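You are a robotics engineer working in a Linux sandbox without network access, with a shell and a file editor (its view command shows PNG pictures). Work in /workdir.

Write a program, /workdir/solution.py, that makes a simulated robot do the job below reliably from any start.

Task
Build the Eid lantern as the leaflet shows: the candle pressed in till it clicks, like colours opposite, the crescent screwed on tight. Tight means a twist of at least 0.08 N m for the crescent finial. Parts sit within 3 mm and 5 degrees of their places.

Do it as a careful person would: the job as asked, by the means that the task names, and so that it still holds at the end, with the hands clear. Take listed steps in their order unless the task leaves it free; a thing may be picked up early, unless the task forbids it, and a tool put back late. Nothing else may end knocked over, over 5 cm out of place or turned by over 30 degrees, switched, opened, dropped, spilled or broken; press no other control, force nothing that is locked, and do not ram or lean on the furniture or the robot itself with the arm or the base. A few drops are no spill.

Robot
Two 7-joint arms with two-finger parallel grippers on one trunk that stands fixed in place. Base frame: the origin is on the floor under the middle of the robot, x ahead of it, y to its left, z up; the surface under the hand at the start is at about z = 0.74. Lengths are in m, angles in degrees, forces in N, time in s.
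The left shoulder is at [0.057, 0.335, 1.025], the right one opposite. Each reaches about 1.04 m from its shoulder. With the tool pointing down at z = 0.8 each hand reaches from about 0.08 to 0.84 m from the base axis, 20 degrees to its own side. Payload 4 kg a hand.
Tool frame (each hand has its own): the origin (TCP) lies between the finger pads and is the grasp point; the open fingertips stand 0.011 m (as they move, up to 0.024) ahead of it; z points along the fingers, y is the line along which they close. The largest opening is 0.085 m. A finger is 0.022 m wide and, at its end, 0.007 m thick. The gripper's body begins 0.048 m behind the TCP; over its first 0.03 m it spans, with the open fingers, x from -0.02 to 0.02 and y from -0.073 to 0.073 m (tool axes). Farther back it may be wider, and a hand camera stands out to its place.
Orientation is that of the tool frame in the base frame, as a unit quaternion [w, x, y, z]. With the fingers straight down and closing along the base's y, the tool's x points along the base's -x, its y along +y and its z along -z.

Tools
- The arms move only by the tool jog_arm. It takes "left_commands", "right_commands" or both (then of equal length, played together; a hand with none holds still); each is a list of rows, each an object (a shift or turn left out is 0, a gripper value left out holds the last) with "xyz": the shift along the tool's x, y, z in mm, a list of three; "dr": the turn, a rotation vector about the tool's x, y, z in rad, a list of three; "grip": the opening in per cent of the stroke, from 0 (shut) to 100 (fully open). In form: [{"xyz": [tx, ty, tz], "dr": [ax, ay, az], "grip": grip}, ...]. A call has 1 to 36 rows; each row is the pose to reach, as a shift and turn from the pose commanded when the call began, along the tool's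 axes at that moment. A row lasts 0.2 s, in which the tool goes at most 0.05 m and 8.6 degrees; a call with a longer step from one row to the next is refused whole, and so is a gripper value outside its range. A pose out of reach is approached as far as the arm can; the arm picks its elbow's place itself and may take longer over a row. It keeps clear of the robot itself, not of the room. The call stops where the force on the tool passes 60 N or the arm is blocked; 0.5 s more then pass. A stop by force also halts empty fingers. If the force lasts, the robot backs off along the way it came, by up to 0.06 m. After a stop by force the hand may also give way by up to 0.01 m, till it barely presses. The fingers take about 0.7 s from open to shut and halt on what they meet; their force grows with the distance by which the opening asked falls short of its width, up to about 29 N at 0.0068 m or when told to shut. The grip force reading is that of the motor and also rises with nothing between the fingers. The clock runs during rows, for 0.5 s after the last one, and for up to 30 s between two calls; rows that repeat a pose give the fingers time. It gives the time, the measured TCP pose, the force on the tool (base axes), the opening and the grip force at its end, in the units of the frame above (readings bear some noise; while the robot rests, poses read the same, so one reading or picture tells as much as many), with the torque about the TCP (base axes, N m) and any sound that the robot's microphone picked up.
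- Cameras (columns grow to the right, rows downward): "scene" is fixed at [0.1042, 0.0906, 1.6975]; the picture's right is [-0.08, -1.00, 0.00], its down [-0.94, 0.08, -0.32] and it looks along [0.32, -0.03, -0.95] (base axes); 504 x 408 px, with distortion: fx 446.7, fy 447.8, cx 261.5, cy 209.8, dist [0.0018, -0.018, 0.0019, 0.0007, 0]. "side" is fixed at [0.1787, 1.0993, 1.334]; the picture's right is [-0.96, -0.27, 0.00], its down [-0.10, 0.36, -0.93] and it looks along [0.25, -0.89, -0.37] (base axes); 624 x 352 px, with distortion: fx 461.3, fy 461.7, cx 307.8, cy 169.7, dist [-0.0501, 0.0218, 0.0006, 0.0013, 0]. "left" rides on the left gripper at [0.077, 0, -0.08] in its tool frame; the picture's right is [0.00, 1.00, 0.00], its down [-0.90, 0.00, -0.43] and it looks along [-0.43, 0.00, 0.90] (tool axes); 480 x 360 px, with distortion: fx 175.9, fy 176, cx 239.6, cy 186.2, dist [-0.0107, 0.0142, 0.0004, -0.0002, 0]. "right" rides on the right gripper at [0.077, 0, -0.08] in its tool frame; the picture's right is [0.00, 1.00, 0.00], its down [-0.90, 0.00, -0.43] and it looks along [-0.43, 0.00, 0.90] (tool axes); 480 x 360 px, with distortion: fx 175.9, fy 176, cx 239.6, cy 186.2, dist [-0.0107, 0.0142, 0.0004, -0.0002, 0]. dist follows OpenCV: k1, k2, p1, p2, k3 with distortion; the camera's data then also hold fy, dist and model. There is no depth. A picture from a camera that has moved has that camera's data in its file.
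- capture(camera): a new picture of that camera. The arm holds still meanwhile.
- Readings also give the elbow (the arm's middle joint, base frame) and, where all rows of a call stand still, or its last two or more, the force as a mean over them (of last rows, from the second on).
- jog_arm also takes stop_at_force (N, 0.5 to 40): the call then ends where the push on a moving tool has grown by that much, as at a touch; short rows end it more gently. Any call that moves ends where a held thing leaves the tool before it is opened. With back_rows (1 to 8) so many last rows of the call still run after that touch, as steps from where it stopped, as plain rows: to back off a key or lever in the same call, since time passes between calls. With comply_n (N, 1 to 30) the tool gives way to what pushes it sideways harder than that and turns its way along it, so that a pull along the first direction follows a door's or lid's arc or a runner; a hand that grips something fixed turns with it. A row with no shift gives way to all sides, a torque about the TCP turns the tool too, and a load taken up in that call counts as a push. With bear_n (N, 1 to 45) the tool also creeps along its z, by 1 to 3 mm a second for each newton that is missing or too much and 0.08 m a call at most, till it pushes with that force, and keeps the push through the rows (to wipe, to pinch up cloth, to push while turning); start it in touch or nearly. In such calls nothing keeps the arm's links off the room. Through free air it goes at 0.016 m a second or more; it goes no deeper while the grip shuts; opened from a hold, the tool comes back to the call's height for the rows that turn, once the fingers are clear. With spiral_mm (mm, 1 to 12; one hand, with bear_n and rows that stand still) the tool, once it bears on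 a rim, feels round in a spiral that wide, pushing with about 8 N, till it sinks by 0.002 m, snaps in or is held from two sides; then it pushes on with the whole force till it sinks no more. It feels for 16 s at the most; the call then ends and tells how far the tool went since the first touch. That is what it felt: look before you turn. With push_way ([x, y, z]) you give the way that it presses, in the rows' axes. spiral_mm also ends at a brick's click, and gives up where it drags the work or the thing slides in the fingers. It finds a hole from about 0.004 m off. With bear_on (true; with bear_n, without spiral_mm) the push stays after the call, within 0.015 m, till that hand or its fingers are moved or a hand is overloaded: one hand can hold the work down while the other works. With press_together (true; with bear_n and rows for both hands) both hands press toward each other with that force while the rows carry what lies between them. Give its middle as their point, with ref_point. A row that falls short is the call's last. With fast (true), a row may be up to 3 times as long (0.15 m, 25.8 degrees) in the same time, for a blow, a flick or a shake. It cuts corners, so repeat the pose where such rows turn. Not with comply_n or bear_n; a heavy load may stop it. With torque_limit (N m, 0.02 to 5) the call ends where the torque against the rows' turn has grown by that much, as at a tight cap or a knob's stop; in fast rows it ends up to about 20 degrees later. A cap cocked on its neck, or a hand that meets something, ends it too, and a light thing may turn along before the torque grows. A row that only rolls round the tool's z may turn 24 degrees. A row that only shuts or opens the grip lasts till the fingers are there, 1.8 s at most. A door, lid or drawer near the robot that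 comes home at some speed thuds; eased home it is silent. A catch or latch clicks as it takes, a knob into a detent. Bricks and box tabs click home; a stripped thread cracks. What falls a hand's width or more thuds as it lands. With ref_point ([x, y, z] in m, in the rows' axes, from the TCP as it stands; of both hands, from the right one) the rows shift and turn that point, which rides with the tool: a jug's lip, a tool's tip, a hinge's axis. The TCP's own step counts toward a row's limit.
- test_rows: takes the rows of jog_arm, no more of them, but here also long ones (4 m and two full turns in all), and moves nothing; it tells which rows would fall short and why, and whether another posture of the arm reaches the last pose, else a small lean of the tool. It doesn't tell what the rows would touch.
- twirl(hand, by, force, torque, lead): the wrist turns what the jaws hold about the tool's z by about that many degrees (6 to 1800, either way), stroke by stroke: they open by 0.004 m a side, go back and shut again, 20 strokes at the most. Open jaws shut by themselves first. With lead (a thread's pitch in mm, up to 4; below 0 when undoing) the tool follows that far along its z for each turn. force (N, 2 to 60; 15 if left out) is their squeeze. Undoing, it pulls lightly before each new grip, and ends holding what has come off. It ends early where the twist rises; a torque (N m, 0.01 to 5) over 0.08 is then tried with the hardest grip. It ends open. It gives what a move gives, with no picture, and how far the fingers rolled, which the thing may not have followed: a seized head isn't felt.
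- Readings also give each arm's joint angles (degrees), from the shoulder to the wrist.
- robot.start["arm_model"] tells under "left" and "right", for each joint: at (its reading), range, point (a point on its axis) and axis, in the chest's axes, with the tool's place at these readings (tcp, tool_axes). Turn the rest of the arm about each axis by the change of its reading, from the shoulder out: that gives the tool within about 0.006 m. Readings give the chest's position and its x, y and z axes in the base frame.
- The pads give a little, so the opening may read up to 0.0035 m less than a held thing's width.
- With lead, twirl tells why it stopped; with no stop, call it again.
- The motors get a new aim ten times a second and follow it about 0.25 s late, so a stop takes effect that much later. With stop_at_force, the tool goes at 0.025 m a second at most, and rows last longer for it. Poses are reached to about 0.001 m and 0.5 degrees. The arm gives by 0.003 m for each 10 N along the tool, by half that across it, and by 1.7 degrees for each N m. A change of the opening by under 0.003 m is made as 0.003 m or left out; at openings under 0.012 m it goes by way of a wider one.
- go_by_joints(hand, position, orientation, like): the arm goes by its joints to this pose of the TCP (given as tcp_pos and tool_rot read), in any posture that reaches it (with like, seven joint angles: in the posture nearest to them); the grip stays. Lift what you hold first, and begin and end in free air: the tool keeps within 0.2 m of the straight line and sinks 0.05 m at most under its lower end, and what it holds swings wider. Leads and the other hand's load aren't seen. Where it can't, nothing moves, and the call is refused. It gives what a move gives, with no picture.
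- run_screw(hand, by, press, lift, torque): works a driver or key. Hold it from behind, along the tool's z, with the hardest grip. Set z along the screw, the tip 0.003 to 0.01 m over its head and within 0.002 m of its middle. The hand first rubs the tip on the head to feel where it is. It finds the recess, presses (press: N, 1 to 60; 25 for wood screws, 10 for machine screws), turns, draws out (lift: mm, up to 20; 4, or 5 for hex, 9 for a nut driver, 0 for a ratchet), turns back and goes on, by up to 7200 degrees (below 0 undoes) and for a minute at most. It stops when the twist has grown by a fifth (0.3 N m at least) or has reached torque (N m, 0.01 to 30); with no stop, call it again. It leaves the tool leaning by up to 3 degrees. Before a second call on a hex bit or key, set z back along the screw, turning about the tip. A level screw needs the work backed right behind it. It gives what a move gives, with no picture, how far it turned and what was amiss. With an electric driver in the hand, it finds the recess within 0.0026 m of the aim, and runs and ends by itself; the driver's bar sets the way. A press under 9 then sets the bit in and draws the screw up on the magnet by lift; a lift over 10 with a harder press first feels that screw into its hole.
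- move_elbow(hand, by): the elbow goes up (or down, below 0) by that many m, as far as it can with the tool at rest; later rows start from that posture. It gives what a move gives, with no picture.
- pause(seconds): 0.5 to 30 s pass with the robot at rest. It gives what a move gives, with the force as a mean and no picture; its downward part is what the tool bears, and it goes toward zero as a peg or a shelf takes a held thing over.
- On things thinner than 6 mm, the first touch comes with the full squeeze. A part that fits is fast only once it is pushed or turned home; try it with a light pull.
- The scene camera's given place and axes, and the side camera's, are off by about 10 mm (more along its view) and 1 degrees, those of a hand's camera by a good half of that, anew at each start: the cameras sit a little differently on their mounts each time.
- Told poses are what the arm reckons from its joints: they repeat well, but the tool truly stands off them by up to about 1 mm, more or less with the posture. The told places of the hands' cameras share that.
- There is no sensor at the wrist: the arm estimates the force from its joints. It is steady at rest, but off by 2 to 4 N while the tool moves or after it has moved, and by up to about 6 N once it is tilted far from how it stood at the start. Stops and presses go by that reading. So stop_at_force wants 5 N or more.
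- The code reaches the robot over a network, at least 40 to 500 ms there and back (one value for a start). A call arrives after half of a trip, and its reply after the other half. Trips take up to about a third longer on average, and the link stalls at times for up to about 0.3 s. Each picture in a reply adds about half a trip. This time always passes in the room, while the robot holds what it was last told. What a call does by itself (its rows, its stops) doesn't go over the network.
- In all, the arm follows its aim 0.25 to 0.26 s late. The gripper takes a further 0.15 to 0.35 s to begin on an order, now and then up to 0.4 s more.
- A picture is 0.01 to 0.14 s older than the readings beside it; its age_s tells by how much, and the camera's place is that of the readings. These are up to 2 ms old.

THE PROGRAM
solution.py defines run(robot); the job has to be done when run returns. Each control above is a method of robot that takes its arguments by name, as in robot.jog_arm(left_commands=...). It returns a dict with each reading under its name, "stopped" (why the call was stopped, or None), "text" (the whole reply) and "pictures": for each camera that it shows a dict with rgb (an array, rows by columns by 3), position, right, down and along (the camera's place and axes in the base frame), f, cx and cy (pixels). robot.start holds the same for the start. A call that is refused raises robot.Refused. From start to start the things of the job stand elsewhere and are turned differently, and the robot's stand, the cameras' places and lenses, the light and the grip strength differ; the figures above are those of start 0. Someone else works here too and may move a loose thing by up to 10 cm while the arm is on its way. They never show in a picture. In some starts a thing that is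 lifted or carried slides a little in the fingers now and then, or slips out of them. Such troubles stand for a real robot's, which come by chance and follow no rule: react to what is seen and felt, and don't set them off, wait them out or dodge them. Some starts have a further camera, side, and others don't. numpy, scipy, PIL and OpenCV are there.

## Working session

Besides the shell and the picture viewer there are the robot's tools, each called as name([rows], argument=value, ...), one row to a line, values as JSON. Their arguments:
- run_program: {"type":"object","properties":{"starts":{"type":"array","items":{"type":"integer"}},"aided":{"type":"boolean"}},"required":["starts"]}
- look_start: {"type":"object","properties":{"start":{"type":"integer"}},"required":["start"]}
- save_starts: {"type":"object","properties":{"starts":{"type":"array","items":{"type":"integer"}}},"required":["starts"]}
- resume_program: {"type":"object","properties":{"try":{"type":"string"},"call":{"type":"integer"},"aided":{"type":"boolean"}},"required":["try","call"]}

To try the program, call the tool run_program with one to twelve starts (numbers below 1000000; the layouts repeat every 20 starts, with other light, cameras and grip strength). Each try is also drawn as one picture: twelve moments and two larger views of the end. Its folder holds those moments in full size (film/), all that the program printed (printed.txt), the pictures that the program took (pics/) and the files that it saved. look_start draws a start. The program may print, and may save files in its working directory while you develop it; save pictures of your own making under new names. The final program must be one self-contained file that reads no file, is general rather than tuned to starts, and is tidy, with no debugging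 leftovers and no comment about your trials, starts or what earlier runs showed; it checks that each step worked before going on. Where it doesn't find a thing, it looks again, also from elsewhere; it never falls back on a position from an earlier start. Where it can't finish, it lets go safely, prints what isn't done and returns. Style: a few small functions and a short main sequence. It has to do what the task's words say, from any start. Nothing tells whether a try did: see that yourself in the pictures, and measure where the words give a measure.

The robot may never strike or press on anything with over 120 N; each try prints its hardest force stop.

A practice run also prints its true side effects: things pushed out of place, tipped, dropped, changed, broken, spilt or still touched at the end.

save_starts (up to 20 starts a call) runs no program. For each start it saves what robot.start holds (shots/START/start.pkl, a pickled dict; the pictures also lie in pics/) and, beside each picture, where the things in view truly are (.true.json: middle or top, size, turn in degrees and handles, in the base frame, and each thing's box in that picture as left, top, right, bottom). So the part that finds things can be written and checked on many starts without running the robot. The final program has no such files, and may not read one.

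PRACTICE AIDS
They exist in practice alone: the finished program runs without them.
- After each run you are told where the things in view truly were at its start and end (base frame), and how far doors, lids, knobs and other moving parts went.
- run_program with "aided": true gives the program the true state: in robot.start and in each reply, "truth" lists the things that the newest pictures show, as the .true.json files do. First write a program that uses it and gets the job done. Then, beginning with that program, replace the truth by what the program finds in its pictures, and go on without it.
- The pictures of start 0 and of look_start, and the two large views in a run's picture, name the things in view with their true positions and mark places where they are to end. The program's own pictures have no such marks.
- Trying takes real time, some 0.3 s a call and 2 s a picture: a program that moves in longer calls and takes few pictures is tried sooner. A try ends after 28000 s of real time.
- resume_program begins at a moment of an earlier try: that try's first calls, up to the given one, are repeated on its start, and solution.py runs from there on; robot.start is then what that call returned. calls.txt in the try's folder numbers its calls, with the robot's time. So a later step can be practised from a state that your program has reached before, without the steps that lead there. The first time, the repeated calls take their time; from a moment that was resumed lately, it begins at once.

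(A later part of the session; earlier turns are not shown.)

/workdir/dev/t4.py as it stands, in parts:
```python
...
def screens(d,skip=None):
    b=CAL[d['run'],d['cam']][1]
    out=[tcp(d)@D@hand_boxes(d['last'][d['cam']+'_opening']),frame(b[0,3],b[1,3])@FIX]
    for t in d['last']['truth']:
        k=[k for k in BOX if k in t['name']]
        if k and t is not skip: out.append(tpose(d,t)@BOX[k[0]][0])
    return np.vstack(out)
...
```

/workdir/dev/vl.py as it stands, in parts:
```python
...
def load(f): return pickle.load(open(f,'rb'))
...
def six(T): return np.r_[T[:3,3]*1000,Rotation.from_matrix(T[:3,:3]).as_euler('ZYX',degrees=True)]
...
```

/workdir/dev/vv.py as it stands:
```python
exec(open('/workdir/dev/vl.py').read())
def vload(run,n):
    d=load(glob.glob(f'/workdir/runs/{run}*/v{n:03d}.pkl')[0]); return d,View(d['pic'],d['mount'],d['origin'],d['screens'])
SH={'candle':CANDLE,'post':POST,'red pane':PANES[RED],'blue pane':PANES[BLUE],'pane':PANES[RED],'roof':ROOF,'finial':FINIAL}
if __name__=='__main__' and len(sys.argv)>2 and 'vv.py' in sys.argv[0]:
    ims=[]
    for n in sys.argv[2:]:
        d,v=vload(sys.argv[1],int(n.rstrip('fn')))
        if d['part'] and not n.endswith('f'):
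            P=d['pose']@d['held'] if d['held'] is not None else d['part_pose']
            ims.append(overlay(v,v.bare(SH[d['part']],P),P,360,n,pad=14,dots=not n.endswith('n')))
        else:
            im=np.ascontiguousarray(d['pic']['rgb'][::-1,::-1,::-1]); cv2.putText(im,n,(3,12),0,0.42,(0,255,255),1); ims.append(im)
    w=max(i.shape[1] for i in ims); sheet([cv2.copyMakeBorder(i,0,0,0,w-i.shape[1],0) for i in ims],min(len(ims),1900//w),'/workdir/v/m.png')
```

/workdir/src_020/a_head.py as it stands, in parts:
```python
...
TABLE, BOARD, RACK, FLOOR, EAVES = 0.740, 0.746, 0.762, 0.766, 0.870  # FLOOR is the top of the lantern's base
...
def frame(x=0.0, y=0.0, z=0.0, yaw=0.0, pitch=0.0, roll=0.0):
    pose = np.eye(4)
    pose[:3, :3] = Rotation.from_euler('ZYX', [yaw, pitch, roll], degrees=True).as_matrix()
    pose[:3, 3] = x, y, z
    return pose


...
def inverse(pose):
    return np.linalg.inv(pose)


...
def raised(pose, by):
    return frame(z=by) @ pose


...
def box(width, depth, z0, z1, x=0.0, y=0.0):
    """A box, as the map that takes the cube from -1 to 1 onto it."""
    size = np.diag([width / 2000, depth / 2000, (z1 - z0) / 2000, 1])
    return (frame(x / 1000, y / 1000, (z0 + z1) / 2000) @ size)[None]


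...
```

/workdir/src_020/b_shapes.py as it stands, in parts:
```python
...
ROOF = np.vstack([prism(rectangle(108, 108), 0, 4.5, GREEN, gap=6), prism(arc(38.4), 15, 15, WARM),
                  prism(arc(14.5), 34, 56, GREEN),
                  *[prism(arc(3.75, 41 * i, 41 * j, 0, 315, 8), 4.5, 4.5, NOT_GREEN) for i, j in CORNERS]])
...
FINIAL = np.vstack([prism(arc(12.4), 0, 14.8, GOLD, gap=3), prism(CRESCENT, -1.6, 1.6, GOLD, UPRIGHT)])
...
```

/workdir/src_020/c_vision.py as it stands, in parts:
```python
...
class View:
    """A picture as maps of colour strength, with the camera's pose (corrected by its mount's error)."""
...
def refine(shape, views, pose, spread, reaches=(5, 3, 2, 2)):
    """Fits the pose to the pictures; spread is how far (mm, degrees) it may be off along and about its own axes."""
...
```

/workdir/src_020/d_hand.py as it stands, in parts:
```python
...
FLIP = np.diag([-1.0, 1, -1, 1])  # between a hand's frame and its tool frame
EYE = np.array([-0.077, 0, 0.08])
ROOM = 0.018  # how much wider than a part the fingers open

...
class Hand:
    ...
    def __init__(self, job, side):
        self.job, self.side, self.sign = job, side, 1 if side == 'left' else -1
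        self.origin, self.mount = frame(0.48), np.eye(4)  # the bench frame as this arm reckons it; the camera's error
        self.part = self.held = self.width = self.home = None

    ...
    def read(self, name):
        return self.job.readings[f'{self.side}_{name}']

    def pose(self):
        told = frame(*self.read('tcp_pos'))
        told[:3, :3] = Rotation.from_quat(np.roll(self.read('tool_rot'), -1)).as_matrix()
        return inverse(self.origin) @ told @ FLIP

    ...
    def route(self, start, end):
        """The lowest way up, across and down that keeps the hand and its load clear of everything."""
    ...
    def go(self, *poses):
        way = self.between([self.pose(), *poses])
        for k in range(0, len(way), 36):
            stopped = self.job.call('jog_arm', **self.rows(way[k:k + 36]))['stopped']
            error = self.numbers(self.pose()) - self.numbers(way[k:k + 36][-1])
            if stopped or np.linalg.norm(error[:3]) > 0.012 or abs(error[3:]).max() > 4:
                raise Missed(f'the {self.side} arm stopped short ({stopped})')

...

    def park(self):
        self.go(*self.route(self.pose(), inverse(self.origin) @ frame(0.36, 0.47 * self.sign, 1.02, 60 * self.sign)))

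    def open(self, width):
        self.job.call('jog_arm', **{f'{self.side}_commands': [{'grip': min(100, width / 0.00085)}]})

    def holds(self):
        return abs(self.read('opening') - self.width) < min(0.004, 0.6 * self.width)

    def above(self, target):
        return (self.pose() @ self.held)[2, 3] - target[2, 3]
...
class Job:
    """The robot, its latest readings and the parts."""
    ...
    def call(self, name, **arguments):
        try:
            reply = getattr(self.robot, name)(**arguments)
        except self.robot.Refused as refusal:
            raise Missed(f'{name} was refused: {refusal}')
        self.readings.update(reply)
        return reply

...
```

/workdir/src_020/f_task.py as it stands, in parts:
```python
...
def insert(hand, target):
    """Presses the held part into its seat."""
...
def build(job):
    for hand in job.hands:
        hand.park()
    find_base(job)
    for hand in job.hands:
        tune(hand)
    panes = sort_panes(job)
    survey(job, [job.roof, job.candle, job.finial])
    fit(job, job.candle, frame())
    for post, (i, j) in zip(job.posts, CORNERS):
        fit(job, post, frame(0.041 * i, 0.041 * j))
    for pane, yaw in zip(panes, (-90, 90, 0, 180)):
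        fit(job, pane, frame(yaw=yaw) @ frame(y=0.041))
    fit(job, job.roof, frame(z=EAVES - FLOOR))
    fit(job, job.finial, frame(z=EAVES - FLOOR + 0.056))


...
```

run_program(starts=[1,3,17], aided=true)

```text
start 1: the program ran to its end; ended at 6 s after 2 calls; force stops 0; side effects: none; picture: runs/022_start1/film.png
truly, at the start (base frame, m): corner post middle [0.422, 0.177, 0.812], turned -90.0 degrees; corner post middle [0.422, 0.112, 0.812], turned -90.0 degrees; corner post middle [0.492, 0.177, 0.812], turned -90.0 degrees; corner post middle [0.492, 0.112, 0.812], turned -90.0 degrees; red window pane middle [0.422, -0.263, 0.797], turned -90.0 degrees; blue window pane middle [0.422, -0.363, 0.797], turned -90.0 degrees; red window pane middle [0.492, -0.363, 0.797], turned -90.0 degrees; blue window pane middle [0.492, -0.263, 0.797], turned -90.0 degrees; lantern roof middle [0.281, 0.06, 0.778], turned 86.0 degrees; battery candle middle [0.26, -0.284, 0.764], turned -62.0 degrees; crescent finial middle [0.268, -0.149, 0.759], turned 16.0 degrees; leaflet middle [0.698, -0.105, 0.873], turned -102.0 degrees; lantern base middle [0.417, -0.093, 0.759], turned -90.0 degrees; lantern jig middle [0.377, -0.093, 0.751], turned -90.0 degrees
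truly, at the end (base frame, m): corner post middle [0.422, 0.177, 0.812], turned -90.0 degrees; corner post middle [0.422, 0.112, 0.812], turned -90.0 degrees; corner post middle [0.492, 0.177, 0.812], turned -90.0 degrees; corner post middle [0.492, 0.112, 0.812], turned -90.0 degrees; red window pane middle [0.422, -0.263, 0.797], turned -90.0 degrees; blue window pane middle [0.422, -0.363, 0.797], turned -90.0 degrees; red window pane middle [0.492, -0.363, 0.797], turned -90.0 degrees; blue window pane middle [0.492, -0.263, 0.797], turned -90.0 degrees; lantern roof middle [0.281, 0.06, 0.778], turned 86.0 degrees; battery candle middle [0.26, -0.284, 0.764], turned -62.0 degrees; crescent finial middle [0.268, -0.149, 0.759], turned 16.0 degrees
left [-22.5, 5.2, 3.3, 106.2, -0.5, 68.8, 145.9] [0.0942, 0.35, 1.4438]
right [-73.7, 10.6, -56.4, 105.0, 9.7, 69.2, 134.5] [0.072, -0.4021, 1.439]

start 3: the program ran to its end; ended at 6 s after 2 calls; force stops 0; side effects: none; picture: runs/022_start3/film.png
truly, at the start (base frame, m): corner post middle [0.522, 0.327, 0.812], turned -90.0 degrees; corner post middle [0.522, 0.262, 0.812], turned -90.0 degrees; corner post middle [0.592, 0.327, 0.812], turned -90.0 degrees; corner post middle [0.592, 0.262, 0.812], turned -90.0 degrees; red window pane middle [0.522, -0.113, 0.797], turned -90.0 degrees; blue window pane middle [0.522, -0.213, 0.797], turned -90.0 degrees; red window pane middle [0.592, -0.213, 0.797], turned -90.0 degrees; blue window pane middle [0.592, -0.113, 0.797], turned -90.0 degrees; lantern roof middle [0.396, 0.299, 0.778], turned -76.0 degrees; battery candle middle [0.459, -0.21, 0.764], turned 35.0 degrees; crescent finial middle [0.361, 0.136, 0.759], turned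 -106.0 degrees; lantern jig middle [0.477, 0.057, 0.751], turned -90.0 degrees; lantern base middle [0.517, 0.057, 0.759], turned -90.0 degrees; leaflet middle [0.799, -0.038, 0.873], turned -99.0 degrees
truly, at the end (base frame, m): corner post middle [0.522, 0.327, 0.812], turned -90.0 degrees; corner post middle [0.522, 0.262, 0.812], turned -90.0 degrees; corner post middle [0.592, 0.327, 0.812], turned -90.0 degrees; corner post middle [0.592, 0.262, 0.812], turned -90.0 degrees; red window pane middle [0.522, -0.113, 0.797], turned -90.0 degrees; blue window pane middle [0.522, -0.213, 0.797], turned -90.0 degrees; red window pane middle [0.592, -0.213, 0.797], turned -90.0 degrees; blue window pane middle [0.592, -0.113, 0.797], turned -90.0 degrees; lantern roof middle [0.396, 0.299, 0.778], turned -76.0 degrees; battery candle middle [0.459, -0.21, 0.764], turned 35.0 degrees; crescent finial middle [0.361, 0.136, 0.759], turned -106.0 degrees
left [-87.3, 27.5, -88.3, 104.6, 28.4, 76.1, 112.2] [0.0569, 0.5191, 1.4009]
right [-36.3, 5.7, -11.9, 105.9, 1.1, 68.7, 143.9] [0.089, -0.3581, 1.4439]

start 17: the program ran to its end; ended at 7 s after 2 calls; force stops 0; side effects: none; picture: runs/022_start17/film.png
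truly, at the start (base frame, m): corner post middle [0.422, 0.327, 0.812], turned -90.0 degrees; corner post middle [0.422, 0.262, 0.812], turned -90.0 degrees; corner post middle [0.492, 0.327, 0.812], turned -90.0 degrees; corner post middle [0.492, 0.262, 0.812], turned -90.0 degrees; red window pane middle [0.422, -0.113, 0.797], turned -90.0 degrees; blue window pane middle [0.422, -0.213, 0.797], turned -90.0 degrees; red window pane middle [0.492, -0.213, 0.797], turned -90.0 degrees; blue window pane middle [0.492, -0.113, 0.797], turned -90.0 degrees; lantern roof middle [0.324, 0.286, 0.778], turned 122.0 degrees; battery candle middle [0.304, 0.051, 0.764], turned -149.0 degrees; crescent finial middle [0.213, -0.134, 0.753], turned 15.0 degrees; lantern base middle [0.417, 0.057, 0.759], turned -90.0 degrees; lantern jig middle [0.377, 0.057, 0.751], turned -90.0 degrees; leaflet middle [0.708, -0.033, 0.873], turned -81.0 degrees
truly, at the end (base frame, m): corner post middle [0.422, 0.327, 0.812], turned -90.0 degrees; corner post middle [0.422, 0.262, 0.812], turned -90.0 degrees; corner post middle [0.492, 0.327, 0.812], turned -90.0 degrees; corner post middle [0.492, 0.262, 0.812], turned -90.0 degrees; red window pane middle [0.422, -0.113, 0.797], turned -90.0 degrees; blue window pane middle [0.422, -0.213, 0.797], turned -90.0 degrees; red window pane middle [0.492, -0.213, 0.797], turned -90.0 degrees; blue window pane middle [0.492, -0.113, 0.797], turned -90.0 degrees; lantern roof middle [0.324, 0.286, 0.778], turned 122.0 degrees; battery candle middle [0.304, 0.051, 0.764], turned -149.0 degrees; crescent finial middle [0.213, -0.134, 0.753], turned 15.0 degrees
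left [89.3, -37.5, 77.3, 107.9, 37.0, 83.2, 99.9] [0.067, 0.581, 1.363]
right [-21.9, 5.1, 4.0, 106.2, -0.6, 68.8, 146.1] [0.093, -0.3491, 1.444]
```

```bash
cd /workdir && python3 - <<'E'
import sys; sys.path.insert(0,'dev'); from sub import *
sub('d_hand.py',("""    def park(self):
        self.go(*self.route(self.pose(), inverse(self.origin) @ frame(0.36, 0.47 * self.sign, 1.02, 60 * self.sign)))
""","""    def park(self):
        self.go(*self.route(self.pose(), inverse(self.origin) @ self.rest))

    def unwind(self):
        \"\"\"Parks the arm in the posture from which the wrist can turn as far as all later moves count on.\"\"\"
        high = raised(self.rest, 0.07)
        self.go(frame(*high[:3, 3] - self.read('tcp_pos')) @ self.pose())
        quaternion = np.roll(Rotation.from_matrix((high @ FLIP)[:3, :3]).as_quat(), 1)
        self.job.call('go_by_joints', hand=self.side, position=high[:3, 3].tolist(), orientation=quaternion.tolist(), like=POSTURE)
"""),
("""        self.part = self.held""","""        self.rest = frame(0.36, 0.47 * self.sign, 1.02, 60 * self.sign)  # where it parks, in the robot's frame
        self.part = self.held"""),
("""ROOM = 0.018""","""POSTURE = [-45, 10, -25, 105, 4, 69, 140]  # the joints of a parked arm, elbow up
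ROOM = 0.018"""))
sub('f_task.py',("""    for hand in job.hands:
        hand.park()
    find_base""","""    for hand in job.hands:
        hand.unwind()
    find_base"""))
E
cat > dev/x_post.py <<'E'

def run(robot):
    job=Job(robot)
    for hand in job.hands:
        try:
            hand.unwind()
        except Missed as m: print(m)
        print(hand.side,hand.read('joint angles'),hand.read('elbow'),job.readings['time'],job.readings['stopped'],hand.read('tcp_pos'))
    print(job.readings['text'][:600])
E
python3 dev/mk.py dev/x_post.py
```

```text
1020 lines
```

run_program(starts=[10,12,17,3], aided=true)

```text
start 10: the program ran to its end; ended at 28 s after 4 calls; force stops 0; side effects: none; picture: runs/023_start10/film.png
truly, at the start (base frame, m): corner post middle [0.422, 0.377, 0.812], turned -90.0 degrees; corner post middle [0.422, 0.312, 0.812], turned -90.0 degrees; corner post middle [0.492, 0.377, 0.812], turned -90.0 degrees; corner post middle [0.492, 0.312, 0.812], turned -90.0 degrees; red window pane middle [0.422, -0.063, 0.797], turned -90.0 degrees; blue window pane middle [0.422, -0.163, 0.797], turned -90.0 degrees; red window pane middle [0.492, -0.163, 0.797], turned -90.0 degrees; blue window pane middle [0.492, -0.063, 0.797], turned -90.0 degrees; lantern roof middle [0.285, 0.171, 0.778], turned -89.0 degrees; battery candle middle [0.269, -0.01, 0.764], turned -59.0 degrees; crescent finial middle [0.279, -0.095, 0.759], turned 47.0 degrees; leaflet middle [0.691, 0.002, 0.873], turned -83.0 degrees; lantern base middle [0.417, 0.107, 0.759], turned -90.0 degrees; lantern jig middle [0.377, 0.107, 0.751], turned -90.0 degrees
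truly, at the end (base frame, m): corner post middle [0.422, 0.377, 0.812], turned -90.0 degrees; corner post middle [0.422, 0.312, 0.812], turned -90.0 degrees; corner post middle [0.492, 0.377, 0.812], turned -90.0 degrees; corner post middle [0.492, 0.312, 0.812], turned -90.0 degrees; red window pane middle [0.422, -0.063, 0.797], turned -90.0 degrees; blue window pane middle [0.422, -0.163, 0.797], turned -90.0 degrees; red window pane middle [0.492, -0.163, 0.797], turned -90.0 degrees; blue window pane middle [0.492, -0.063, 0.797], turned -90.0 degrees; lantern roof middle [0.285, 0.171, 0.778], turned -89.0 degrees; battery candle middle [0.269, -0.01, 0.764], turned -59.0 degrees; crescent finial middle [0.279, -0.095, 0.759], turned 47.0 degrees
left [-46.3, 3.8, -22.5, 94.9, 1.5, 81.8, 143.5] [0.0731, 0.352, 1.4449] 17.6 None [0.3599, 0.4703, 1.0895]
right [-53.4, 4.1, -30.1, 94.8, 1.9, 81.6, 143.0] [0.071, -0.3551, 1.445] 27.4 None [0.3603, -0.4703, 1.0897]
time: 27.4
left_tcp_pos: [0.36, 0.4704, 1.0897]
left_tool_rot: [-0.001, -0.501, 0.866, 0.0]
left_contact_force: [0.2, 0.2, 0.6]
left_torque: [-0.14, 0.23, 0.14]
left_opening: 0.0851
left_finger_force: 0.1
left_joint angles: [-46.3, 3.8, -22.5, 94.9, 1.5, 81.8, 143.5]
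left_elbow: [0.0731, 0.352, 1.4449]
right_tcp_pos: [0.3603, -0.4703, 1.0897]
right_tool_rot: [0.0, 0.501, 0.866, 0.002]
right_contact_force: [-0.3, 0.8, 0.6]
right_torque: [0.02, -0.12, -0.05]
right_opening: 0.0851
right_finger_force: 0.0
right_joint angles: [-53.4, 4.1, -30.1, 94.8, 1.9, 81.6, 143.0]
right_elbow: [0.071, -0.3551,

start 12: the program ran to its end; ended at 27 s after 4 calls; force stops 0; side effects: none; picture: runs/023_start12/film.png
truly, at the start (base frame, m): corner post middle [0.422, 0.277, 0.812], turned -90.0 degrees; corner post middle [0.422, 0.212, 0.812], turned -90.0 degrees; corner post middle [0.492, 0.277, 0.812], turned -90.0 degrees; corner post middle [0.492, 0.212, 0.812], turned -90.0 degrees; red window pane middle [0.422, -0.163, 0.797], turned -90.0 degrees; blue window pane middle [0.422, -0.263, 0.797], turned -90.0 degrees; red window pane middle [0.492, -0.263, 0.797], turned -90.0 degrees; blue window pane middle [0.492, -0.163, 0.797], turned -90.0 degrees; lantern roof middle [0.265, 0.242, 0.778], turned -103.0 degrees; battery candle middle [0.383, -0.134, 0.764], turned 78.0 degrees; crescent finial middle [0.299, -0.028, 0.759], turned -35.0 degrees; leaflet middle [0.717, 0.141, 0.873], turned -83.0 degrees; lantern base middle [0.417, 0.007, 0.759], turned -90.0 degrees; lantern jig middle [0.377, 0.007, 0.751], turned -90.0 degrees
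truly, at the end (base frame, m): corner post middle [0.422, 0.277, 0.812], turned -90.0 degrees; corner post middle [0.422, 0.212, 0.812], turned -90.0 degrees; corner post middle [0.492, 0.277, 0.812], turned -90.0 degrees; corner post middle [0.492, 0.212, 0.812], turned -90.0 degrees; red window pane middle [0.422, -0.163, 0.797], turned -90.0 degrees; blue window pane middle [0.422, -0.263, 0.797], turned -90.0 degrees; red window pane middle [0.492, -0.263, 0.797], turned -90.0 degrees; blue window pane middle [0.492, -0.163, 0.797], turned -90.0 degrees; lantern roof middle [0.265, 0.242, 0.778], turned -103.0 degrees; battery candle middle [0.383, -0.134, 0.764], turned 78.0 degrees; crescent finial middle [0.299, -0.028, 0.759], turned -35.0 degrees
left [-49.4, 4.0, -26.0, 94.8, 1.7, 81.9, 143.0] [0.0729, 0.354, 1.445] 18.9 None [0.3597, 0.4697, 1.09]
right [-53.0, 3.9, -29.9, 95.0, 2.1, 81.4, 142.7] [0.07, -0.3541, 1.4449] 26.9 None [0.3601, -0.4693, 1.0899]
time: 26.9
left_tcp_pos: [0.3598, 0.4696, 1.0901]
left_tool_rot: [-0.002, -0.502, 0.865, 0.0]
left_contact_force: [-0.2, 0.7, 1.8]
left_torque: [-0.25, 0.01, 0.03]
left_opening: 0.0853
left_finger_force: 0.0
left_joint angles: [-49.4, 4.0, -26.0, 94.8, 1.7, 81.9, 143.0]
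left_elbow: [0.0728, 0.354, 1.445]
right_tcp_pos: [0.3601, -0.4693, 1.0899]
right_tool_rot: [0.002, 0.501, 0.865, -0.001]
right_contact_force: [-1.4, 0.3, -0.4]
right_torque: [0.0, -0.07, 0.13]
right_opening: 0.0853
right_finger_force: 0.0
right_joint angles: [-53.0, 3.9, -29.9, 95.0, 2.1, 81.4, 142.7]
right_elbow: [0.07, -0.35

start 17: the program ran to its end; ended at 19 s after 4 calls; force stops 0; side effects: none; picture: runs/023_start17/film.png
truly, at the start (base frame, m): corner post middle [0.422, 0.327, 0.812], turned -90.0 degrees; corner post middle [0.422, 0.262, 0.812], turned -90.0 degrees; corner post middle [0.492, 0.327, 0.812], turned -90.0 degrees; corner post middle [0.492, 0.262, 0.812], turned -90.0 degrees; red window pane middle [0.422, -0.113, 0.797], turned -90.0 degrees; blue window pane middle [0.422, -0.213, 0.797], turned -90.0 degrees; red window pane middle [0.492, -0.213, 0.797], turned -90.0 degrees; blue window pane middle [0.492, -0.113, 0.797], turned -90.0 degrees; lantern roof middle [0.324, 0.286, 0.778], turned 122.0 degrees; battery candle middle [0.304, 0.051, 0.764], turned -149.0 degrees; crescent finial middle [0.213, -0.134, 0.753], turned 15.0 degrees; lantern base middle [0.417, 0.057, 0.759], turned -90.0 degrees; lantern jig middle [0.377, 0.057, 0.751], turned -90.0 degrees; leaflet middle [0.708, -0.033, 0.873], turned -81.0 degrees
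truly, at the end (base frame, m): corner post middle [0.422, 0.327, 0.812], turned -90.0 degrees; corner post middle [0.422, 0.262, 0.812], turned -90.0 degrees; corner post middle [0.492, 0.327, 0.812], turned -90.0 degrees; corner post middle [0.492, 0.262, 0.812], turned -90.0 degrees; red window pane middle [0.422, -0.113, 0.797], turned -90.0 degrees; blue window pane middle [0.422, -0.213, 0.797], turned -90.0 degrees; red window pane middle [0.492, -0.213, 0.797], turned -90.0 degrees; blue window pane middle [0.492, -0.113, 0.797], turned -90.0 degrees; lantern roof middle [0.324, 0.286, 0.778], turned 122.0 degrees; battery candle middle [0.304, 0.051, 0.764], turned -149.0 degrees; crescent finial middle [0.213, -0.134, 0.753], turned 15.0 degrees
left [-51.2, 3.8, -28.0, 95.0, 2.0, 81.5, 143.1] [0.0711, 0.3529, 1.4452] 9.5 None [0.3601, 0.4697, 1.0899]
right [-54.8, 4.3, -32.1, 94.6, 2.4, 82.0, 142.7] [0.0708, -0.357, 1.4448] 18.9 None [0.3601, -0.4694, 1.0903]
time: 18.9
left_tcp_pos: [0.36, 0.4699, 1.0901]
left_tool_rot: [0.001, -0.499, 0.866, 0.002]
left_contact_force: [-2.1, 1.4, -0.7]
left_torque: [-0.26, -0.23, -0.03]
left_opening: 0.0853
left_finger_force: 0.0
left_joint angles: [-51.2, 3.8, -28.0, 95.0, 2.0, 81.5, 143.1]
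left_elbow: [0.0711, 0.3529, 1.4452]
right_tcp_pos: [0.3601, -0.4694, 1.0903]
right_tool_rot: [-0.002, 0.498, 0.867, -0.001]
right_contact_force: [-1.1, -0.9, -0.4]
right_torque: [0.13, -0.11, 0.07]
right_opening: 0.0853
right_finger_force: 0.0
right_joint angles: [-54.8, 4.3, -32.1, 94.6, 2.4, 82.0, 142.7]
right_elbow: [0.07

start 3: the program ran to its end; ended at 15 s after 4 calls; force stops 0; side effects: none; picture: runs/023_start3/film.png
truly, at the start (base frame, m): corner post middle [0.522, 0.327, 0.812], turned -90.0 degrees; corner post middle [0.522, 0.262, 0.812], turned -90.0 degrees; corner post middle [0.592, 0.327, 0.812], turned -90.0 degrees; corner post middle [0.592, 0.262, 0.812], turned -90.0 degrees; red window pane middle [0.522, -0.113, 0.797], turned -90.0 degrees; blue window pane middle [0.522, -0.213, 0.797], turned -90.0 degrees; red window pane middle [0.592, -0.213, 0.797], turned -90.0 degrees; blue window pane middle [0.592, -0.113, 0.797], turned -90.0 degrees; lantern roof middle [0.396, 0.299, 0.778], turned -76.0 degrees; battery candle middle [0.459, -0.21, 0.764], turned 35.0 degrees; crescent finial middle [0.361, 0.136, 0.759], turned -106.0 degrees; lantern jig middle [0.477, 0.057, 0.751], turned -90.0 degrees; lantern base middle [0.517, 0.057, 0.759], turned -90.0 degrees; leaflet middle [0.799, -0.038, 0.873], turned -99.0 degrees
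truly, at the end (base frame, m): corner post middle [0.522, 0.327, 0.812], turned -90.0 degrees; corner post middle [0.522, 0.262, 0.812], turned -90.0 degrees; corner post middle [0.592, 0.327, 0.812], turned -90.0 degrees; corner post middle [0.592, 0.262, 0.812], turned -90.0 degrees; red window pane middle [0.522, -0.113, 0.797], turned -90.0 degrees; blue window pane middle [0.522, -0.213, 0.797], turned -90.0 degrees; red window pane middle [0.592, -0.213, 0.797], turned -90.0 degrees; blue window pane middle [0.592, -0.113, 0.797], turned -90.0 degrees; lantern roof middle [0.396, 0.299, 0.778], turned -76.0 degrees; battery candle middle [0.459, -0.21, 0.764], turned 35.0 degrees; crescent finial middle [0.361, 0.136, 0.759], turned -106.0 degrees
left [-53.8, 4.2, -30.7, 94.7, 2.1, 82.0, 143.1] [0.071, 0.356, 1.4451] 7.4 None [0.3595, 0.4698, 1.0901]
right [-53.3, 4.2, -30.2, 94.6, 2.1, 82.0, 142.8] [0.071, -0.356, 1.4451] 14.7 None [0.3601, -0.4699, 1.0906]
time: 14.7
left_tcp_pos: [0.3598, 0.4699, 1.09]
left_tool_rot: [-0.002, -0.498, 0.867, 0.0]
left_contact_force: [0.3, -1.4, -0.6]
left_torque: [0.27, 0.02, 0.09]
left_opening: 0.0853
left_finger_force: 0.1
left_joint angles: [-53.8, 4.3, -30.7, 94.6, 2.1, 81.9, 143.1]
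left_elbow: [0.0712, 0.3559, 1.445]
right_tcp_pos: [0.3601, -0.4699, 1.0906]
right_tool_rot: [-0.001, 0.501, 0.866, 0.001]
right_contact_force: [0.6, 0.8, -2.4]
right_torque: [-0.06, -0.13, -0.07]
right_opening: 0.0853
right_finger_force: 0.2
right_joint angles: [-53.3, 4.2, -30.2, 94.6, 2.1, 82.0, 142.8]
right_elbow: [0.071, -0.
```

```bash
cd /workdir && cat > dev/e_roof.py <<'E'
exec(open('/workdir/dev/vv.py').read())
import os
for run in sorted(glob.glob('/workdir/runs/019_*')+glob.glob('/workdir/runs/021_*')+glob.glob('/workdir/runs/015_*')):
    k=0
    for f in sorted(glob.glob(run+'/v*.pkl')):
        d=load(f)
        if d['part']!='finial' or d['held'] is None: continue
        P=d['pose']@d['held']
        if np.linalg.norm(P[:2,3])>0.02: continue
        k+=1
        if k>2: break
        v=View(d['pic'],d['mount'],d['origin'],d['screens'][:10]); v.screens=np.vstack([v.screens,P@box(26,26,0,38)])
        tr={t['name']:np.array(t['centre']) for t in d['truth']}
        R=tr['lantern roof']; F=tr['crescent finial']
        out=[]
        for spread in [(0.5,0.5,0,0.3,0,0),(2,2,0,1,0,0),(2,2,2,1,0,0)]:
            p,s=refine(ROOF,[v],frame(z=EAVES),spread,(3,2,2))
            e=(d['origin']@p)[:3,3]-R+[0,0,0.0325]
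            out.append(np.r_[d['pose'][:3,:3].T@e*1000])
        e=(d['origin']@P)[:3,3]-F+[0,0,0.019]
        print(os.path.basename(run),f[-7:-4],d['side'][0],'%4.0f'%six(d['pose'])[3],*out,'fin',d['pose'][:3,:3].T@e*1000,R[2])
E
python3 dev/e_roof.py
```

```text
015_start0 071 r -121 [-0.87  0.69 -0.05] [-0.86  0.7  -0.05] [-0.8   0.7  -0.29] fin [-1.76  0.41  0.05] 0.902
019_start1 071 l  120 [ 0.54 -0.25  0.63] [ 0.56 -0.24  0.63] [ 0.48 -0.24  0.88] fin [ 0.37 -0.27  0.73] 0.902
019_start2 075 l  120 [0.27 0.56 0.9 ] [0.27 0.56 0.9 ] [0.29 0.56 0.86] fin [-1.45  0.02  1.76] 0.902
019_start2 076 l  120 [0.17 0.13 0.9 ] [0.19 0.13 0.9 ] [0.07 0.13 1.3 ] fin [-3.15  0.49  1.55] 0.902
019_start4 073 l  120 [ 0.62 -0.54  0.73] [ 0.63 -0.54  0.73] [ 0.65 -0.55  0.67] fin [-0.82  0.42  0.02] 0.902
019_start6 072 l  120 [0.11 0.43 0.74] [0.12 0.44 0.74] [0.15 0.45 0.62] fin [-0.63  0.26  1.04] 0.902
019_start7 073 r -120 [0.26 1.24 0.8 ] [0.26 1.24 0.8 ] [0.31 1.23 0.64] fin [-1.63 -0.15  0.99] 0.902
019_start8 075 r -120 [ 0.65  0.69 -0.42] [ 0.64  0.7  -0.42] [ 0.68  0.69 -0.58] fin [-0.04 -0.22 -0.91] 0.902
019_start9 083 l  120 [0.57 0.83 1.87] [0.57 0.83 1.87] [0.56 0.83 1.88] fin [0.14 0.76 0.76] 0.902
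021_start11 072 l  120 [0.5  0.11 1.18] [0.49 0.12 1.18] [0.43 0.12 1.41] fin [-0.4  -0.13  0.89] 0.902
021_start13 076 l  120 [ 0.89 -0.14 -0.02] [ 0.9  -0.14 -0.02] [ 0.88 -0.14  0.05] fin [-1.21 -0.46  2.05] 0.902
021_start13 077 l  120 [ 0.71 -0.26 -0.02] [ 0.72 -0.26 -0.02] [ 0.66 -0.26  0.21] fin [-1.34 -0.05  2.25] 0.902
021_start14 075 r -120 [0.59 0.98 0.06] [0.59 0.98 0.06] [0.5  1.   0.37] fin [-0.71 -0.39 -0.65] 0.902
```

```bash
cd /workdir && cat > dev/e_fin.py <<'E'
exec(open('/workdir/dev/vv.py').read())
import os
for run in sorted(glob.glob('/workdir/runs/019_*')+glob.glob('/workdir/runs/021_*')+glob.glob('/workdir/runs/015_*')):
    prev=None
    for f in sorted(glob.glob(run+'/v*.pkl')):
        d=load(f); p0,prev=prev,d
        if d['part']!='finial' or d['held'] is None or p0['held'] is not None: continue
        P=d['pose']@d['held']
        if np.linalg.norm(P[:2,3])>0.02 or p0['part_pose'][2,3]>0.8: continue
        v=View(d['pic'],d['mount'],d['origin'],d['screens'])
        tr={t['name']:np.array(t['centre']) for t in d['truth']}
        R=tr['lantern roof']; F=tr['crescent finial']; H=d['pose'][:3,:3]
        roof=refine(ROOF,[View(d['pic'],d['mount'],d['origin'],np.vstack([v.screens[:10],P@box(26,26,0,38)]))],frame(z=EAVES),(1,1,0,0.5,0,0),(3,2,2))[0]
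        dz=p0['part_pose'][2,3]-BOARD
        out=[]
        for Q,spread in [(P,None),(raised(P,-dz),(2,2,0,0,0,0)),(raised(P,-dz),(2,2,2,0,0,0))]:
            p,s=(Q,0) if spread is None else refine(FINIAL,[v],Q,spread,(3,2,2))
            e=(p[:3,3]-roof[:3,3])-(F-R)+[0,0,0.019-0.0325]
            out.append(np.r_[H.T@e*1000])
        print(os.path.basename(run),f[-7:-4],d['side'][0],'dz %.1f'%(dz*1000),*out,'%.2f'%s,six(d['held'])[3].round())
E
python3 dev/e_fin.py
```

```text
015_start0 071 r dz 0.0 [-0.89 -0.29  0.1 ] [-0.69 -0.09  0.1 ] [ 0.28 -0.04 -1.5 ] 0.63 -180.0
019_start1 071 l dz 0.0 [-0.18 -0.03  0.1 ] [-0.41  0.33  0.1 ] [-0.85  0.35  0.78] 0.65 0.0
019_start2 075 l dz 1.2 [-1.72 -0.54  0.86] [-0.91 -0.11 -0.31] [-0.35 -0.1  -1.  ] 0.66 -180.0
019_start4 073 l dz 0.0 [-1.45  0.96 -0.7 ] [-0.42  0.76 -0.7 ] [-0.36  0.76 -0.77] 0.64 0.0
019_start6 072 l dz 0.0 [-0.74 -0.18  0.3 ] [-0.96 -0.23  0.3 ] [-0.64 -0.24 -0.15] 0.62 -180.0
019_start7 073 r dz 0.0 [-1.89 -1.39  0.19] [-1.01 -0.44  0.19] [-1.14 -0.44  0.41] 0.65 -180.0
019_start8 075 r dz 0.0 [-0.68 -0.91 -0.49] [ 0.39 -0.47 -0.49] [ 0.77 -0.52 -1.13] 0.60 0.0
019_start9 083 l dz 0.0 [-0.42 -0.08 -1.1 ] [-0.2  -0.07 -1.1 ] [ 0.47 -0.05 -1.94] 0.66 0.0
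021_start11 072 l dz 0.0 [-0.9  -0.25 -0.29] [-0.5  -0.05 -0.29] [-0.43 -0.05 -0.39] 0.67 -180.0
021_start13 076 l dz 2.8 [-2.11 -0.31  2.07] [-0.1 -0.3 -0.7] [-0.08 -0.3  -0.74] 0.63 -180.0
021_start13 086 l dz 0.8 [-2.03  0.16  0.97] [-0.85  0.07  0.2 ] [-0.49  0.08 -0.34] 0.65 -180.0
021_start13 096 l dz 1.4 [-2.23  0.3   1.28] [-1.02  0.07 -0.09] [-0.68  0.07 -0.59] 0.65 -180.0
021_start13 106 l dz 0.8 [-1.85  0.04  0.88] [-1.06  0.09  0.1 ] [-0.83  0.08 -0.23] 0.64 -180.0
021_start14 075 r dz 0.3 [-1.3  -1.37 -0.71] [-0.29 -0.99 -1.  ] [-0.55 -0.99 -0.59] 0.64 0.0
```

```bash
cd /workdir && grep -h " hold " runs/0{19,21,20}*/log.txt | awk '{z=$8; if (z<-1.2 || z>1.2) print}' | cut -c1-150; grep -H "lower 0.3\|lower -6\|lower 0 " runs/0{19,21}*/log.txt | grep -v start13 | cut -c1-170; grep -h " hold " runs/01[5-8]*/printed.txt | head -50 | cut -c1-150
```

```text
 418 #67 hold 0.53 0.53 [-0.4 0.0 3.0 -0.0 0.0 -0.0]  TRUE [-150.0 159.0 807.0] y-39.0 t0
 505 #77 hold 0.628 0.628 [0.0 -0.3 1.5 -0.0 0.0 0.0]  TRUE [-1.0 3.0 955.0] y-61.0 t1
 194 #35 hold 0.69 0.408 [-0.0 -1.1 -3.0 0.0 0.0 0.0]  TRUE [41.0 42.0 852.0] y180.0 t1
 455 #69 hold 0.501 0.501 [0.1 0.0 -3.5 0.0 0.0 -0.0]  TRUE [-151.0 159.0 804.0] y170.0 t1
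 489 #73 hold 0.652 0.652 [0.0 -0.2 1.5 0.0 0.0 -0.0]  TRUE [1.0 1.0 984.0] y120.0 t1
 431 #65 hold 0.678 0.686 [-0.0 0.0 2.1 0.0 0.0 0.0]  TRUE [-145.0 -204.0 798.0] y61.0 t90
 464 #69 hold 0.554 0.554 [-1.0 -0.0 -2.0 -0.0 0.0 -0.0]  TRUE [-150.0 -160.0 803.0] y-158.0 t1
 494 #73 hold 0.669 0.669 [0.0 -1.0 1.5 0.0 0.0 -0.0]  TRUE [1.0 -1.0 983.0] y-118.0 t0
 424 #67 hold 0.641 0.649 [0.0 0.5 1.3 -0.0 0.0 -0.0]  TRUE [-145.0 -163.0 800.0] y60.0 t89
 461 #71 hold 0.54 0.54 [-0.7 0.0 2.5 -0.0 0.0 -0.0]  TRUE [-151.0 159.0 805.0] y-37.0 t1
 497 #75 hold 0.64 0.64 [0.0 0.6 2.0 -0.0 0.0 -0.0]  TRUE [1.0 1.0 985.0] y61.0 t0
 228 #35 hold 0.704 0.482 [-0.0 -1.2 -2.0 0.0 0.0 0.0]  TRUE [39.0 41.0 854.0] y180.0 t1
 619 #79 hold 0.574 0.574 [-0.4 -0.0 3.0 0.0 0.0 0.0]  TRUE [-153.0 158.0 806.0] y113.0 t1
 228 #39 hold 0.663 0.495 [-0.6 0.0 -2.0 0.0 0.0 0.0]  TRUE [-41.0 41.0 852.0] y-90.0 t0
 429 #63 hold 0.52 0.581 [-0.2 0.5 -4.1 4.5 0.0 0.0]  TRUE [0.0 0.0 933.0] y-86.0 t0
 473 #68 hold 0.564 0.564 [-0.3 -0.0 1.5 -0.0 0.0 0.0]  TRUE [-150.0 159.0 805.0] y-19.0 t1
 504 #72 hold 0.693 0.693 [-0.0 -0.2 1.5 0.0 0.0 -0.0]  TRUE [-1.0 -1.0 980.0] y-61.0 t1
 511 #72 hold 0.527 0.527 [-0.5 -0.0 2.0 0.0 0.0 -0.0]  TRUE [-150.0 161.0 805.0] y-41.0 t1
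 579 #82 hold 0.655 0.655 [-0.0 -0.0 -2.0 -0.0 0.0 -0.0]  TRUE [-148.0 162.0 806.0] y-42.0 t0
 606 #86 hold 0.657 0.657 [0.0 0.1 1.5 -0.0 0.0 -0.0]  TRUE [-2.0 5.0 980.0] y-59.0 t0
 677 #97 hold 0.651 0.651 [0.0 -0.6 -1.5 0.0 0.0 -0.0]  TRUE [-1.0 4.0 978.0] y-59.0 t0
 683 #98 hold 0.665 0.665 [-0.0 0.2 1.5 0.0 0.0 0.0]  TRUE [-1.0 5.0 980.0] y-59.0 t0
 211 #39 hold 0.642 0.475 [0.4 0.0 1.5 -0.0 0.0 0.0]  TRUE [-42.0 42.0 854.0] y-90.0 t0
 486 #75 hold 0.654 0.654 [0.0 0.4 1.5 0.0 0.0 0.0]  TRUE [2.0 -1.0 980.0] y-119.0 t0
 252 #37 hold 0.627 0.407 [0.3 -0.0 1.5 0.0 0.0 -0.0]  TRUE [41.0 -42.0 854.0] y-1.0 t0
runs/019_start1/log.txt: 451 #71 lower -6.4 [-0.0 -0.3 0.7 -0.3 -0.1 -0.1] True False [-0.3 0.9 -0.2]  TRUE [0.0 0.0 951.0] y-59.0 t0
runs/019_start2/log.txt: 504 #75 lower -6.4 [-0.2 -0.2 4.2 0.3 -0.3 -0.2] True False [-0.4 -1.2 1.7]  TRUE [-2.0 3.0 954.0] y-60.0 t3
runs/019_start4/log.txt: 494 #73 lower -6.4 [-0.4 0.4 1.7 -0.1 0.2 0.1] True False [0.8 0.8 1.1]  TRUE [0.0 0.0 951.0] y120.0 t0
runs/019_start6/log.txt: 574 #72 lower -6.4 [0.7 -0.1 0.7 -0.3 -0.1 0.1] True False [-0.6 0.2 1.5]  TRUE [0.0 0.0 951.0] y119.0 t0
runs/019_start7/log.txt: 499 #73 lower -6.4 [0.4 -0.4 2.1 0.3 -0.3 0.1] True False [-2.1 -1.7 2.2]  TRUE [0.0 0.0 951.0] y-118.0 t0
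runs/019_start8/log.txt: 503 #75 lower -6.4 [-0.5 -0.0 2.0 -0.0 -0.0 0.3] True False [-0.4 -0.6 1.5]  TRUE [1.0 0.0 951.0] y61.0 t0
runs/019_start9/log.txt: 660 #83 lower -6.4 [-0.4 0.1 0.5 -0.4 0.3 -0.0] True False [-0.6 0.0 0.1]  TRUE [0.0 -1.0 951.0] y119.0 t0
runs/021_start11/log.txt: 508 #72 lower 0.3 [0.2 0.4 2.2 -0.3 0.2 -0.1] False False [-0.7 0.6 4.0]  TRUE [0.0 0.0 951.0] y-61.0 t0
runs/021_start11/log.txt: 509 #72 lower -6 [0.5 0.3 2.2 -0.2 0.2 -0.1] True False [-0.6 0.7 2.5]  TRUE [0.0 0.0 951.0] y-61.0 t0
runs/021_start14/log.txt: 490 #75 lower 0.3 [-0.4 0.3 2.1 -0.1 -0.1 -0.2] False False [0.6 0.9 1.9]  TRUE [0.0 -1.0 951.0] y-119.0 t0
runs/021_start14/log.txt: 491 #75 lower -6 [-0.7 0.0 2.0 -0.1 -0.1 -0.2] True False [0.5 0.8 0.0]  TRUE [0.0 -1.0 951.0] y-119.0 t0
  95 #23 hold 0.57 0.57 [-0.4 -0.4 0.5 -0.0 0.0 -0.0]  TRUE [0.0 1.0 815.0] y29.0 t0
 119 #27 hold 0.661 0.455 [-0.0 0.0 0.5 -0.0 0.0 0.0]  TRUE [41.0 -41.0 854.0] y-90.0 t0
 142 #31 hold 0.714 0.474 [0.1 -0.0 0.5 0.0 0.0 0.0]  TRUE [-42.0 -41.0 854.0] y-90.0 t0
 166 #35 hold 0.696 0.496 [-0.0 -0.5 -1.0 -0.0 0.0 0.0]  TRUE [41.0 40.0 855.0] y180.0 t1
 190 #39 hold 0.673 0.555 [-0.5 0.0 1.0 -0.0 0.0 -0.0]  TRUE [-42.0 42.0 855.0] y-91.0 t0
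 359 #63 hold 0.517 0.577 [-0.2 -0.0 -0.4 0.2 0.0 0.0]  TRUE [0.0 0.0 938.0] y90.0 t1
 393 #67 hold 0.486 0.486 [-0.3 -0.0 -1.0 -0.0 0.0 0.0]  TRUE [-149.0 -159.0 808.0] y-160.0 t2
 419 #71 hold 0.676 0.676 [0.0 -0.2 1.0 -0.0 0.0 -0.0]  TRUE [-1.0 0.0 984.0] y-121.0 t0
 103 #23 hold 0.459 0.459 [-0.0 -0.4 1.5 -0.0 0.0 0.0]  TRUE [-2.0 2.0 815.0] y-56.0 t0
 128 #27 hold 0.671 0.474 [-0.4 0.0 0.0 0.0 0.0 0.0]  TRUE [40.0 -42.0 855.0] y-90.0 t0
 151 #31 hold 0.675 0.412 [-0.0 0.0 -0.5 0.0 0.0 -0.0]  TRUE [-40.0 -41.0 854.0] y-90.0 t0
 172 #35 hold 0.69 0.517 [-0.3 -0.0 0.5 0.0 0.0 0.0]  TRUE [41.0 41.0 856.0] y-90.0 t0
 195 #39 hold 0.662 0.548 [-0.1 -0.0 0.5 0.0 0.0 0.0]  TRUE [-42.0 42.0 856.0] y-90.0 t0
 198 #40 hold 0.64 0.516 [-0.1 -0.0 -0.5 0.0 0.0 0.0]  TRUE [-40.0 42.0 830.0] y-89.0 t2
 215 #41 hold 0.666 0.497 [0.1 0.0 -1.5 -0.0 0.0 -0.0]  TRUE [-45.0 46.0 830.0] y-89.0 t4
 218 #42 hold 0.689 0.501 [-0.1 0.0 -0.0 -0.0 0.0 0.0]  TRUE [-45.0 46.0 830.0] y-89.0 t5
 101 #23 hold 0.363 0.363 [0.5 0.4 0.0 0.0 0.0 0.0]  TRUE [-1.0 0.0 814.0] y63.0 t0
 132 #27 hold 0.646 0.599 [0.1 -0.0 0.5 -0.0 0.0 -0.0]  TRUE [41.0 -40.0 855.0] y-90.0 t0
 156 #31 hold 0.665 0.567 [-0.1 0.0 0.0 -0.0 0.0 -0.0]  TRUE [-41.0 -40.0 855.0] y-90.0 t0
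 178 #35 hold 0.631 0.556 [-0.0 -0.0 0.5 -0.0 0.0 -0.0]  TRUE [41.0 41.0 854.0] y-90.0 t0
 202 #39 hold 0.653 0.612 [0.2 0.0 -1.0 0.0 0.0 -0.0]  TRUE [-41.0 41.0 854.0] y-90.0 t0
 380 #63 hold 0.577 0.636 [0.3 -0.1 -0.5 -0.3 0.0 0.0]  TRUE [0.0 0.0 936.0] y-90.0 t0
 413 #67 hold 0.478 0.478 [-0.2 -0.5 -0.0 0.0 0.0 0.0]  TRUE [-146.0 157.0 804.0] y59.0 t90
 445 #71 hold 0.463 0.463 [0.1 0.0 0.0 -0.0 0.0 0.0]  TRUE [-151.0 160.0 811.0] y-39.0 t0
 473 #75 hold 0.649 0.649 [-0.0 0.1 0.5 0.0 0.0 -0.0]  TRUE [0.0 0.0 983.0] y-61.0 t0
 102 #22 hold 0.783 0.783 [-0.0 0.8 -2.5 0.0 0.0 -0.0]  TRUE [0.0 1.0 815.0] y-73.0 t1
 139 #26 hold 0.679 0.493 [-0.4 0.0 -0.5 0.0 0.0 0.0]  TRUE [41.0 -41.0 854.0] y-90.0 t0
 168 #30 hold 0.672 0.415 [-0.8 0.0 -0.5 0.0 0.0 0.0]  TRUE [-42.0 -40.0 855.0] y-90.0 t1
 191 #34 hold 0.656 0.526 [-0.7 0.0 0.0 -0.0 0.0 -0.0]  TRUE [42.0 41.0 855.0] y-90.0 t0
 216 #38 hold 0.674 0.535 [-0.4 0.0 -0.5 0.0 0.0 0.0]  TRUE [-41.0 41.0 854.0] y-90.0 t0
 132 #28 hold 0.615 0.615 [0.6 -0.4 -0.5 0.0 0.0 -0.0]  TRUE [1.0 0.0 814.0] y-60.0 t1
 138 #29 hold 0.415 0.415 [-1.7 -1.4 -1.5 -0.0 0.0 0.0]  TRUE [-123.0 -295.0 798.0] y-56.0 t12
 164 #33 hold 0.536 0.536 [0.2 -0.5 0.0 -0.0 0.0 0.0]  TRUE [2.0 -1.0 816.0] y-62.0 t2
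 168 #34 hold 0.545 0.545 [0.6 0.2 -0.5 0.0 0.0 0.0]  TRUE [0.0 0.0 793.0] y-62.0 t0
 186 #35 hold 0.526 0.6 [0.1 0.2 0.5 0.0 0.0 -0.0]  TRUE [1.0 -2.0 788.0] y-60.0 t4
 189 #36 hold 0.491 0.549 [0.3 0.3 0.5 -0.0 0.0 0.0]  TRUE [1.0 -2.0 788.0] y-60.0 t4
 214 #40 hold 0.551 0.551 [0.0 -0.5 0.0 0.0 0.0 0.0]  TRUE [0.0 0.0 815.0] y-39.0 t1
 217 #41 hold 0.543 0.543 [-0.0 -0.3 0.5 0.0 0.0 0.0]  TRUE [1.0 -1.0 789.0] y-39.0 t3
 267 #45 hold 0.652 0.382 [0.2 0.0 0.0 0.0 0.0 -0.0]  TRUE [41.0 -41.0 854.0] y-90.0 t0
 271 #46 hold 0.626 0.41 [-0.1 -0.0 -3.0 -0.0 0.0 -0.0]  TRUE [41.0 -42.0 830.0] y-90.0 t1
 304 #50 hold 0.678 0.409 [0.1 0.0 -1.0 -0.0 0.0 -0.0]  TRUE [-42.0 -41.0 855.0] y-90.0 t1
 307 #51 hold 0.668 0.411 [-0.1 -0.0 0.0 -0.0 0.0 -0.0]  TRUE [-41.0 -42.0 830.0] y-90.0 t1
 325 #52 hold 0.651 0.396 [0.2 -0.0 2.0 0.0 0.0 -0.0]  TRUE [-39.0 -37.0 830.0] y-90.0 t1
 327 #53 hold 0.642 0.408 [-0.3 0.0 -0.0 0.0 0.0 0.0]  TRUE [-38.0 -37.0 830.0] y-90.0 t2
 354 #57 hold 0.673 0.423 [-0.1 0.0 -0.5 -0.0 0.0 -0.0]  TRUE [-42.0 -41.0 854.0] y-90.0 t0
 357 #58 hold 0.648 0.411 [0.0 -0.0 -0.5 -0.0 0.0 -0.0]  TRUE [-40.0 -40.0 830.0] y-90.0 t1
 375 #59 hold 0.68 0.41 [0.3 -0.0 1.5 0.0 0.0 -0.0]  TRUE [-37.0 -35.0 830.0] y-90.0 t1
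 377 #60 hold 0.659 0.409 [-0.2 0.0 0.0 0.0 0.0 -0.0]  TRUE [-36.0 -36.0 830.0] y-90.0 t0
 402 #64 hold 0.69 0.415 [0.3 0.0 -0.5 -0.0 0.0 -0.0]  TRUE [-40.0 -40.0 854.0] y-90.0 t0
 406 #65 hold 0.667 0.425 [-0.5 0.0 -1.0 -0.0 0.0 0.0]  TRUE [-41.0 -40.0 830.0] y-90.0 t1
```

```bash
cd /workdir && for k in "lower -15 " "lower -25 " "lower -12 " "lower -8 "; do echo "$k"; grep -h "$k" runs/021*/log.txt | awk '{printf "%s/%s ", $7, $11}'; echo; done; grep -h "lower -" runs/019*/log.txt | awk '{printf "%s:%s ", $4, $7}' | cut -c1-1500
```

```text
lower -15 
-0.2/True 0.2/True 0.4/True 0.8/True 1.0/True 0.1/True -0.0/True 0.2/True -0.8/True -1.0/True 0.5/True 1.3/True 
lower -25 
-0.9/True 0.4/True 0.8/True 
lower -12 
0.5/True 0.1/True 0.5/True 
lower -8 
0.5/True 0.1/True 7.1/True 0.3/True 0.0/True 2.8/True 1.2/True 0.4/True 0.5/True 0.2/True 0.1/True 0.1/True 0.3/True 
-14:0.6 -10:1.2 -10:0.5 -10:-0.2 -10:-0.1 -7.2:0.4 -7.2:0.1 -7.2:0.2 -7.2:0.0 -8.8:0.8 -5:2.3 -6.4:0.7 -14:-0.0 -10:1.1 -10:0.4 -10:0.6 -10:-0.4 -7.2:0.1 -7.2:0.1 -7.2:-0.1 -7.2:0.4 -8.8:0.5 -5:0.3 -5:1.2 -6.4:4.2 -8.4:3.3 -10.4:0.4 -14:0.4 -10:0.8 -10:-0.1 -10:-0.7 -10:1.0 -7.2:1.2 -7.2:0.1 -14:-0.6 -10:0.3 -10:-1.5 -10:-1.1 -10:-0.9 -7.2:0.9 -7.2:0.3 -7.2:1.1 -7.2:0.6 -8.8:0.4 -5:-0.2 -6.4:1.7 -14:0.9 -10:0.8 -10:1.0 -10:0.2 -10:0.5 -7.2:0.6 -7.2:0.1 -7.2:1.4 -7.2:0.6 -8.8:0.2 -5:0.1 -6.4:0.7 -14:0.2 -10:-0.6 -10:-0.0 -10:-0.4 -10:-0.6 -7.2:0.1 -7.2:0.3 -7.2:1.2 -7.2:-0.2 -8.8:0.3 -5:0.6 -5:1.1 -6.4:2.1 -14:0.2 -10:-0.2 -10:0.4 -10:-0.2 -10:-0.2 -7.2:-0.2 -7.2:-0.2 -7.2:0.2 -7.2:0.1 -8.8:0.5 -5:-0.1 -5:3.9 -6.4:2.0 -14:0.3 -10:0.2 -10:0.7 -10:0.3 -10:0.7 -7.2:0.3 -7.2:0.0 -7.2:0.6 -7.2:0.2 -8.8:0.3 -5:-0.4 -5:2.7 -6.4:0.5 
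```

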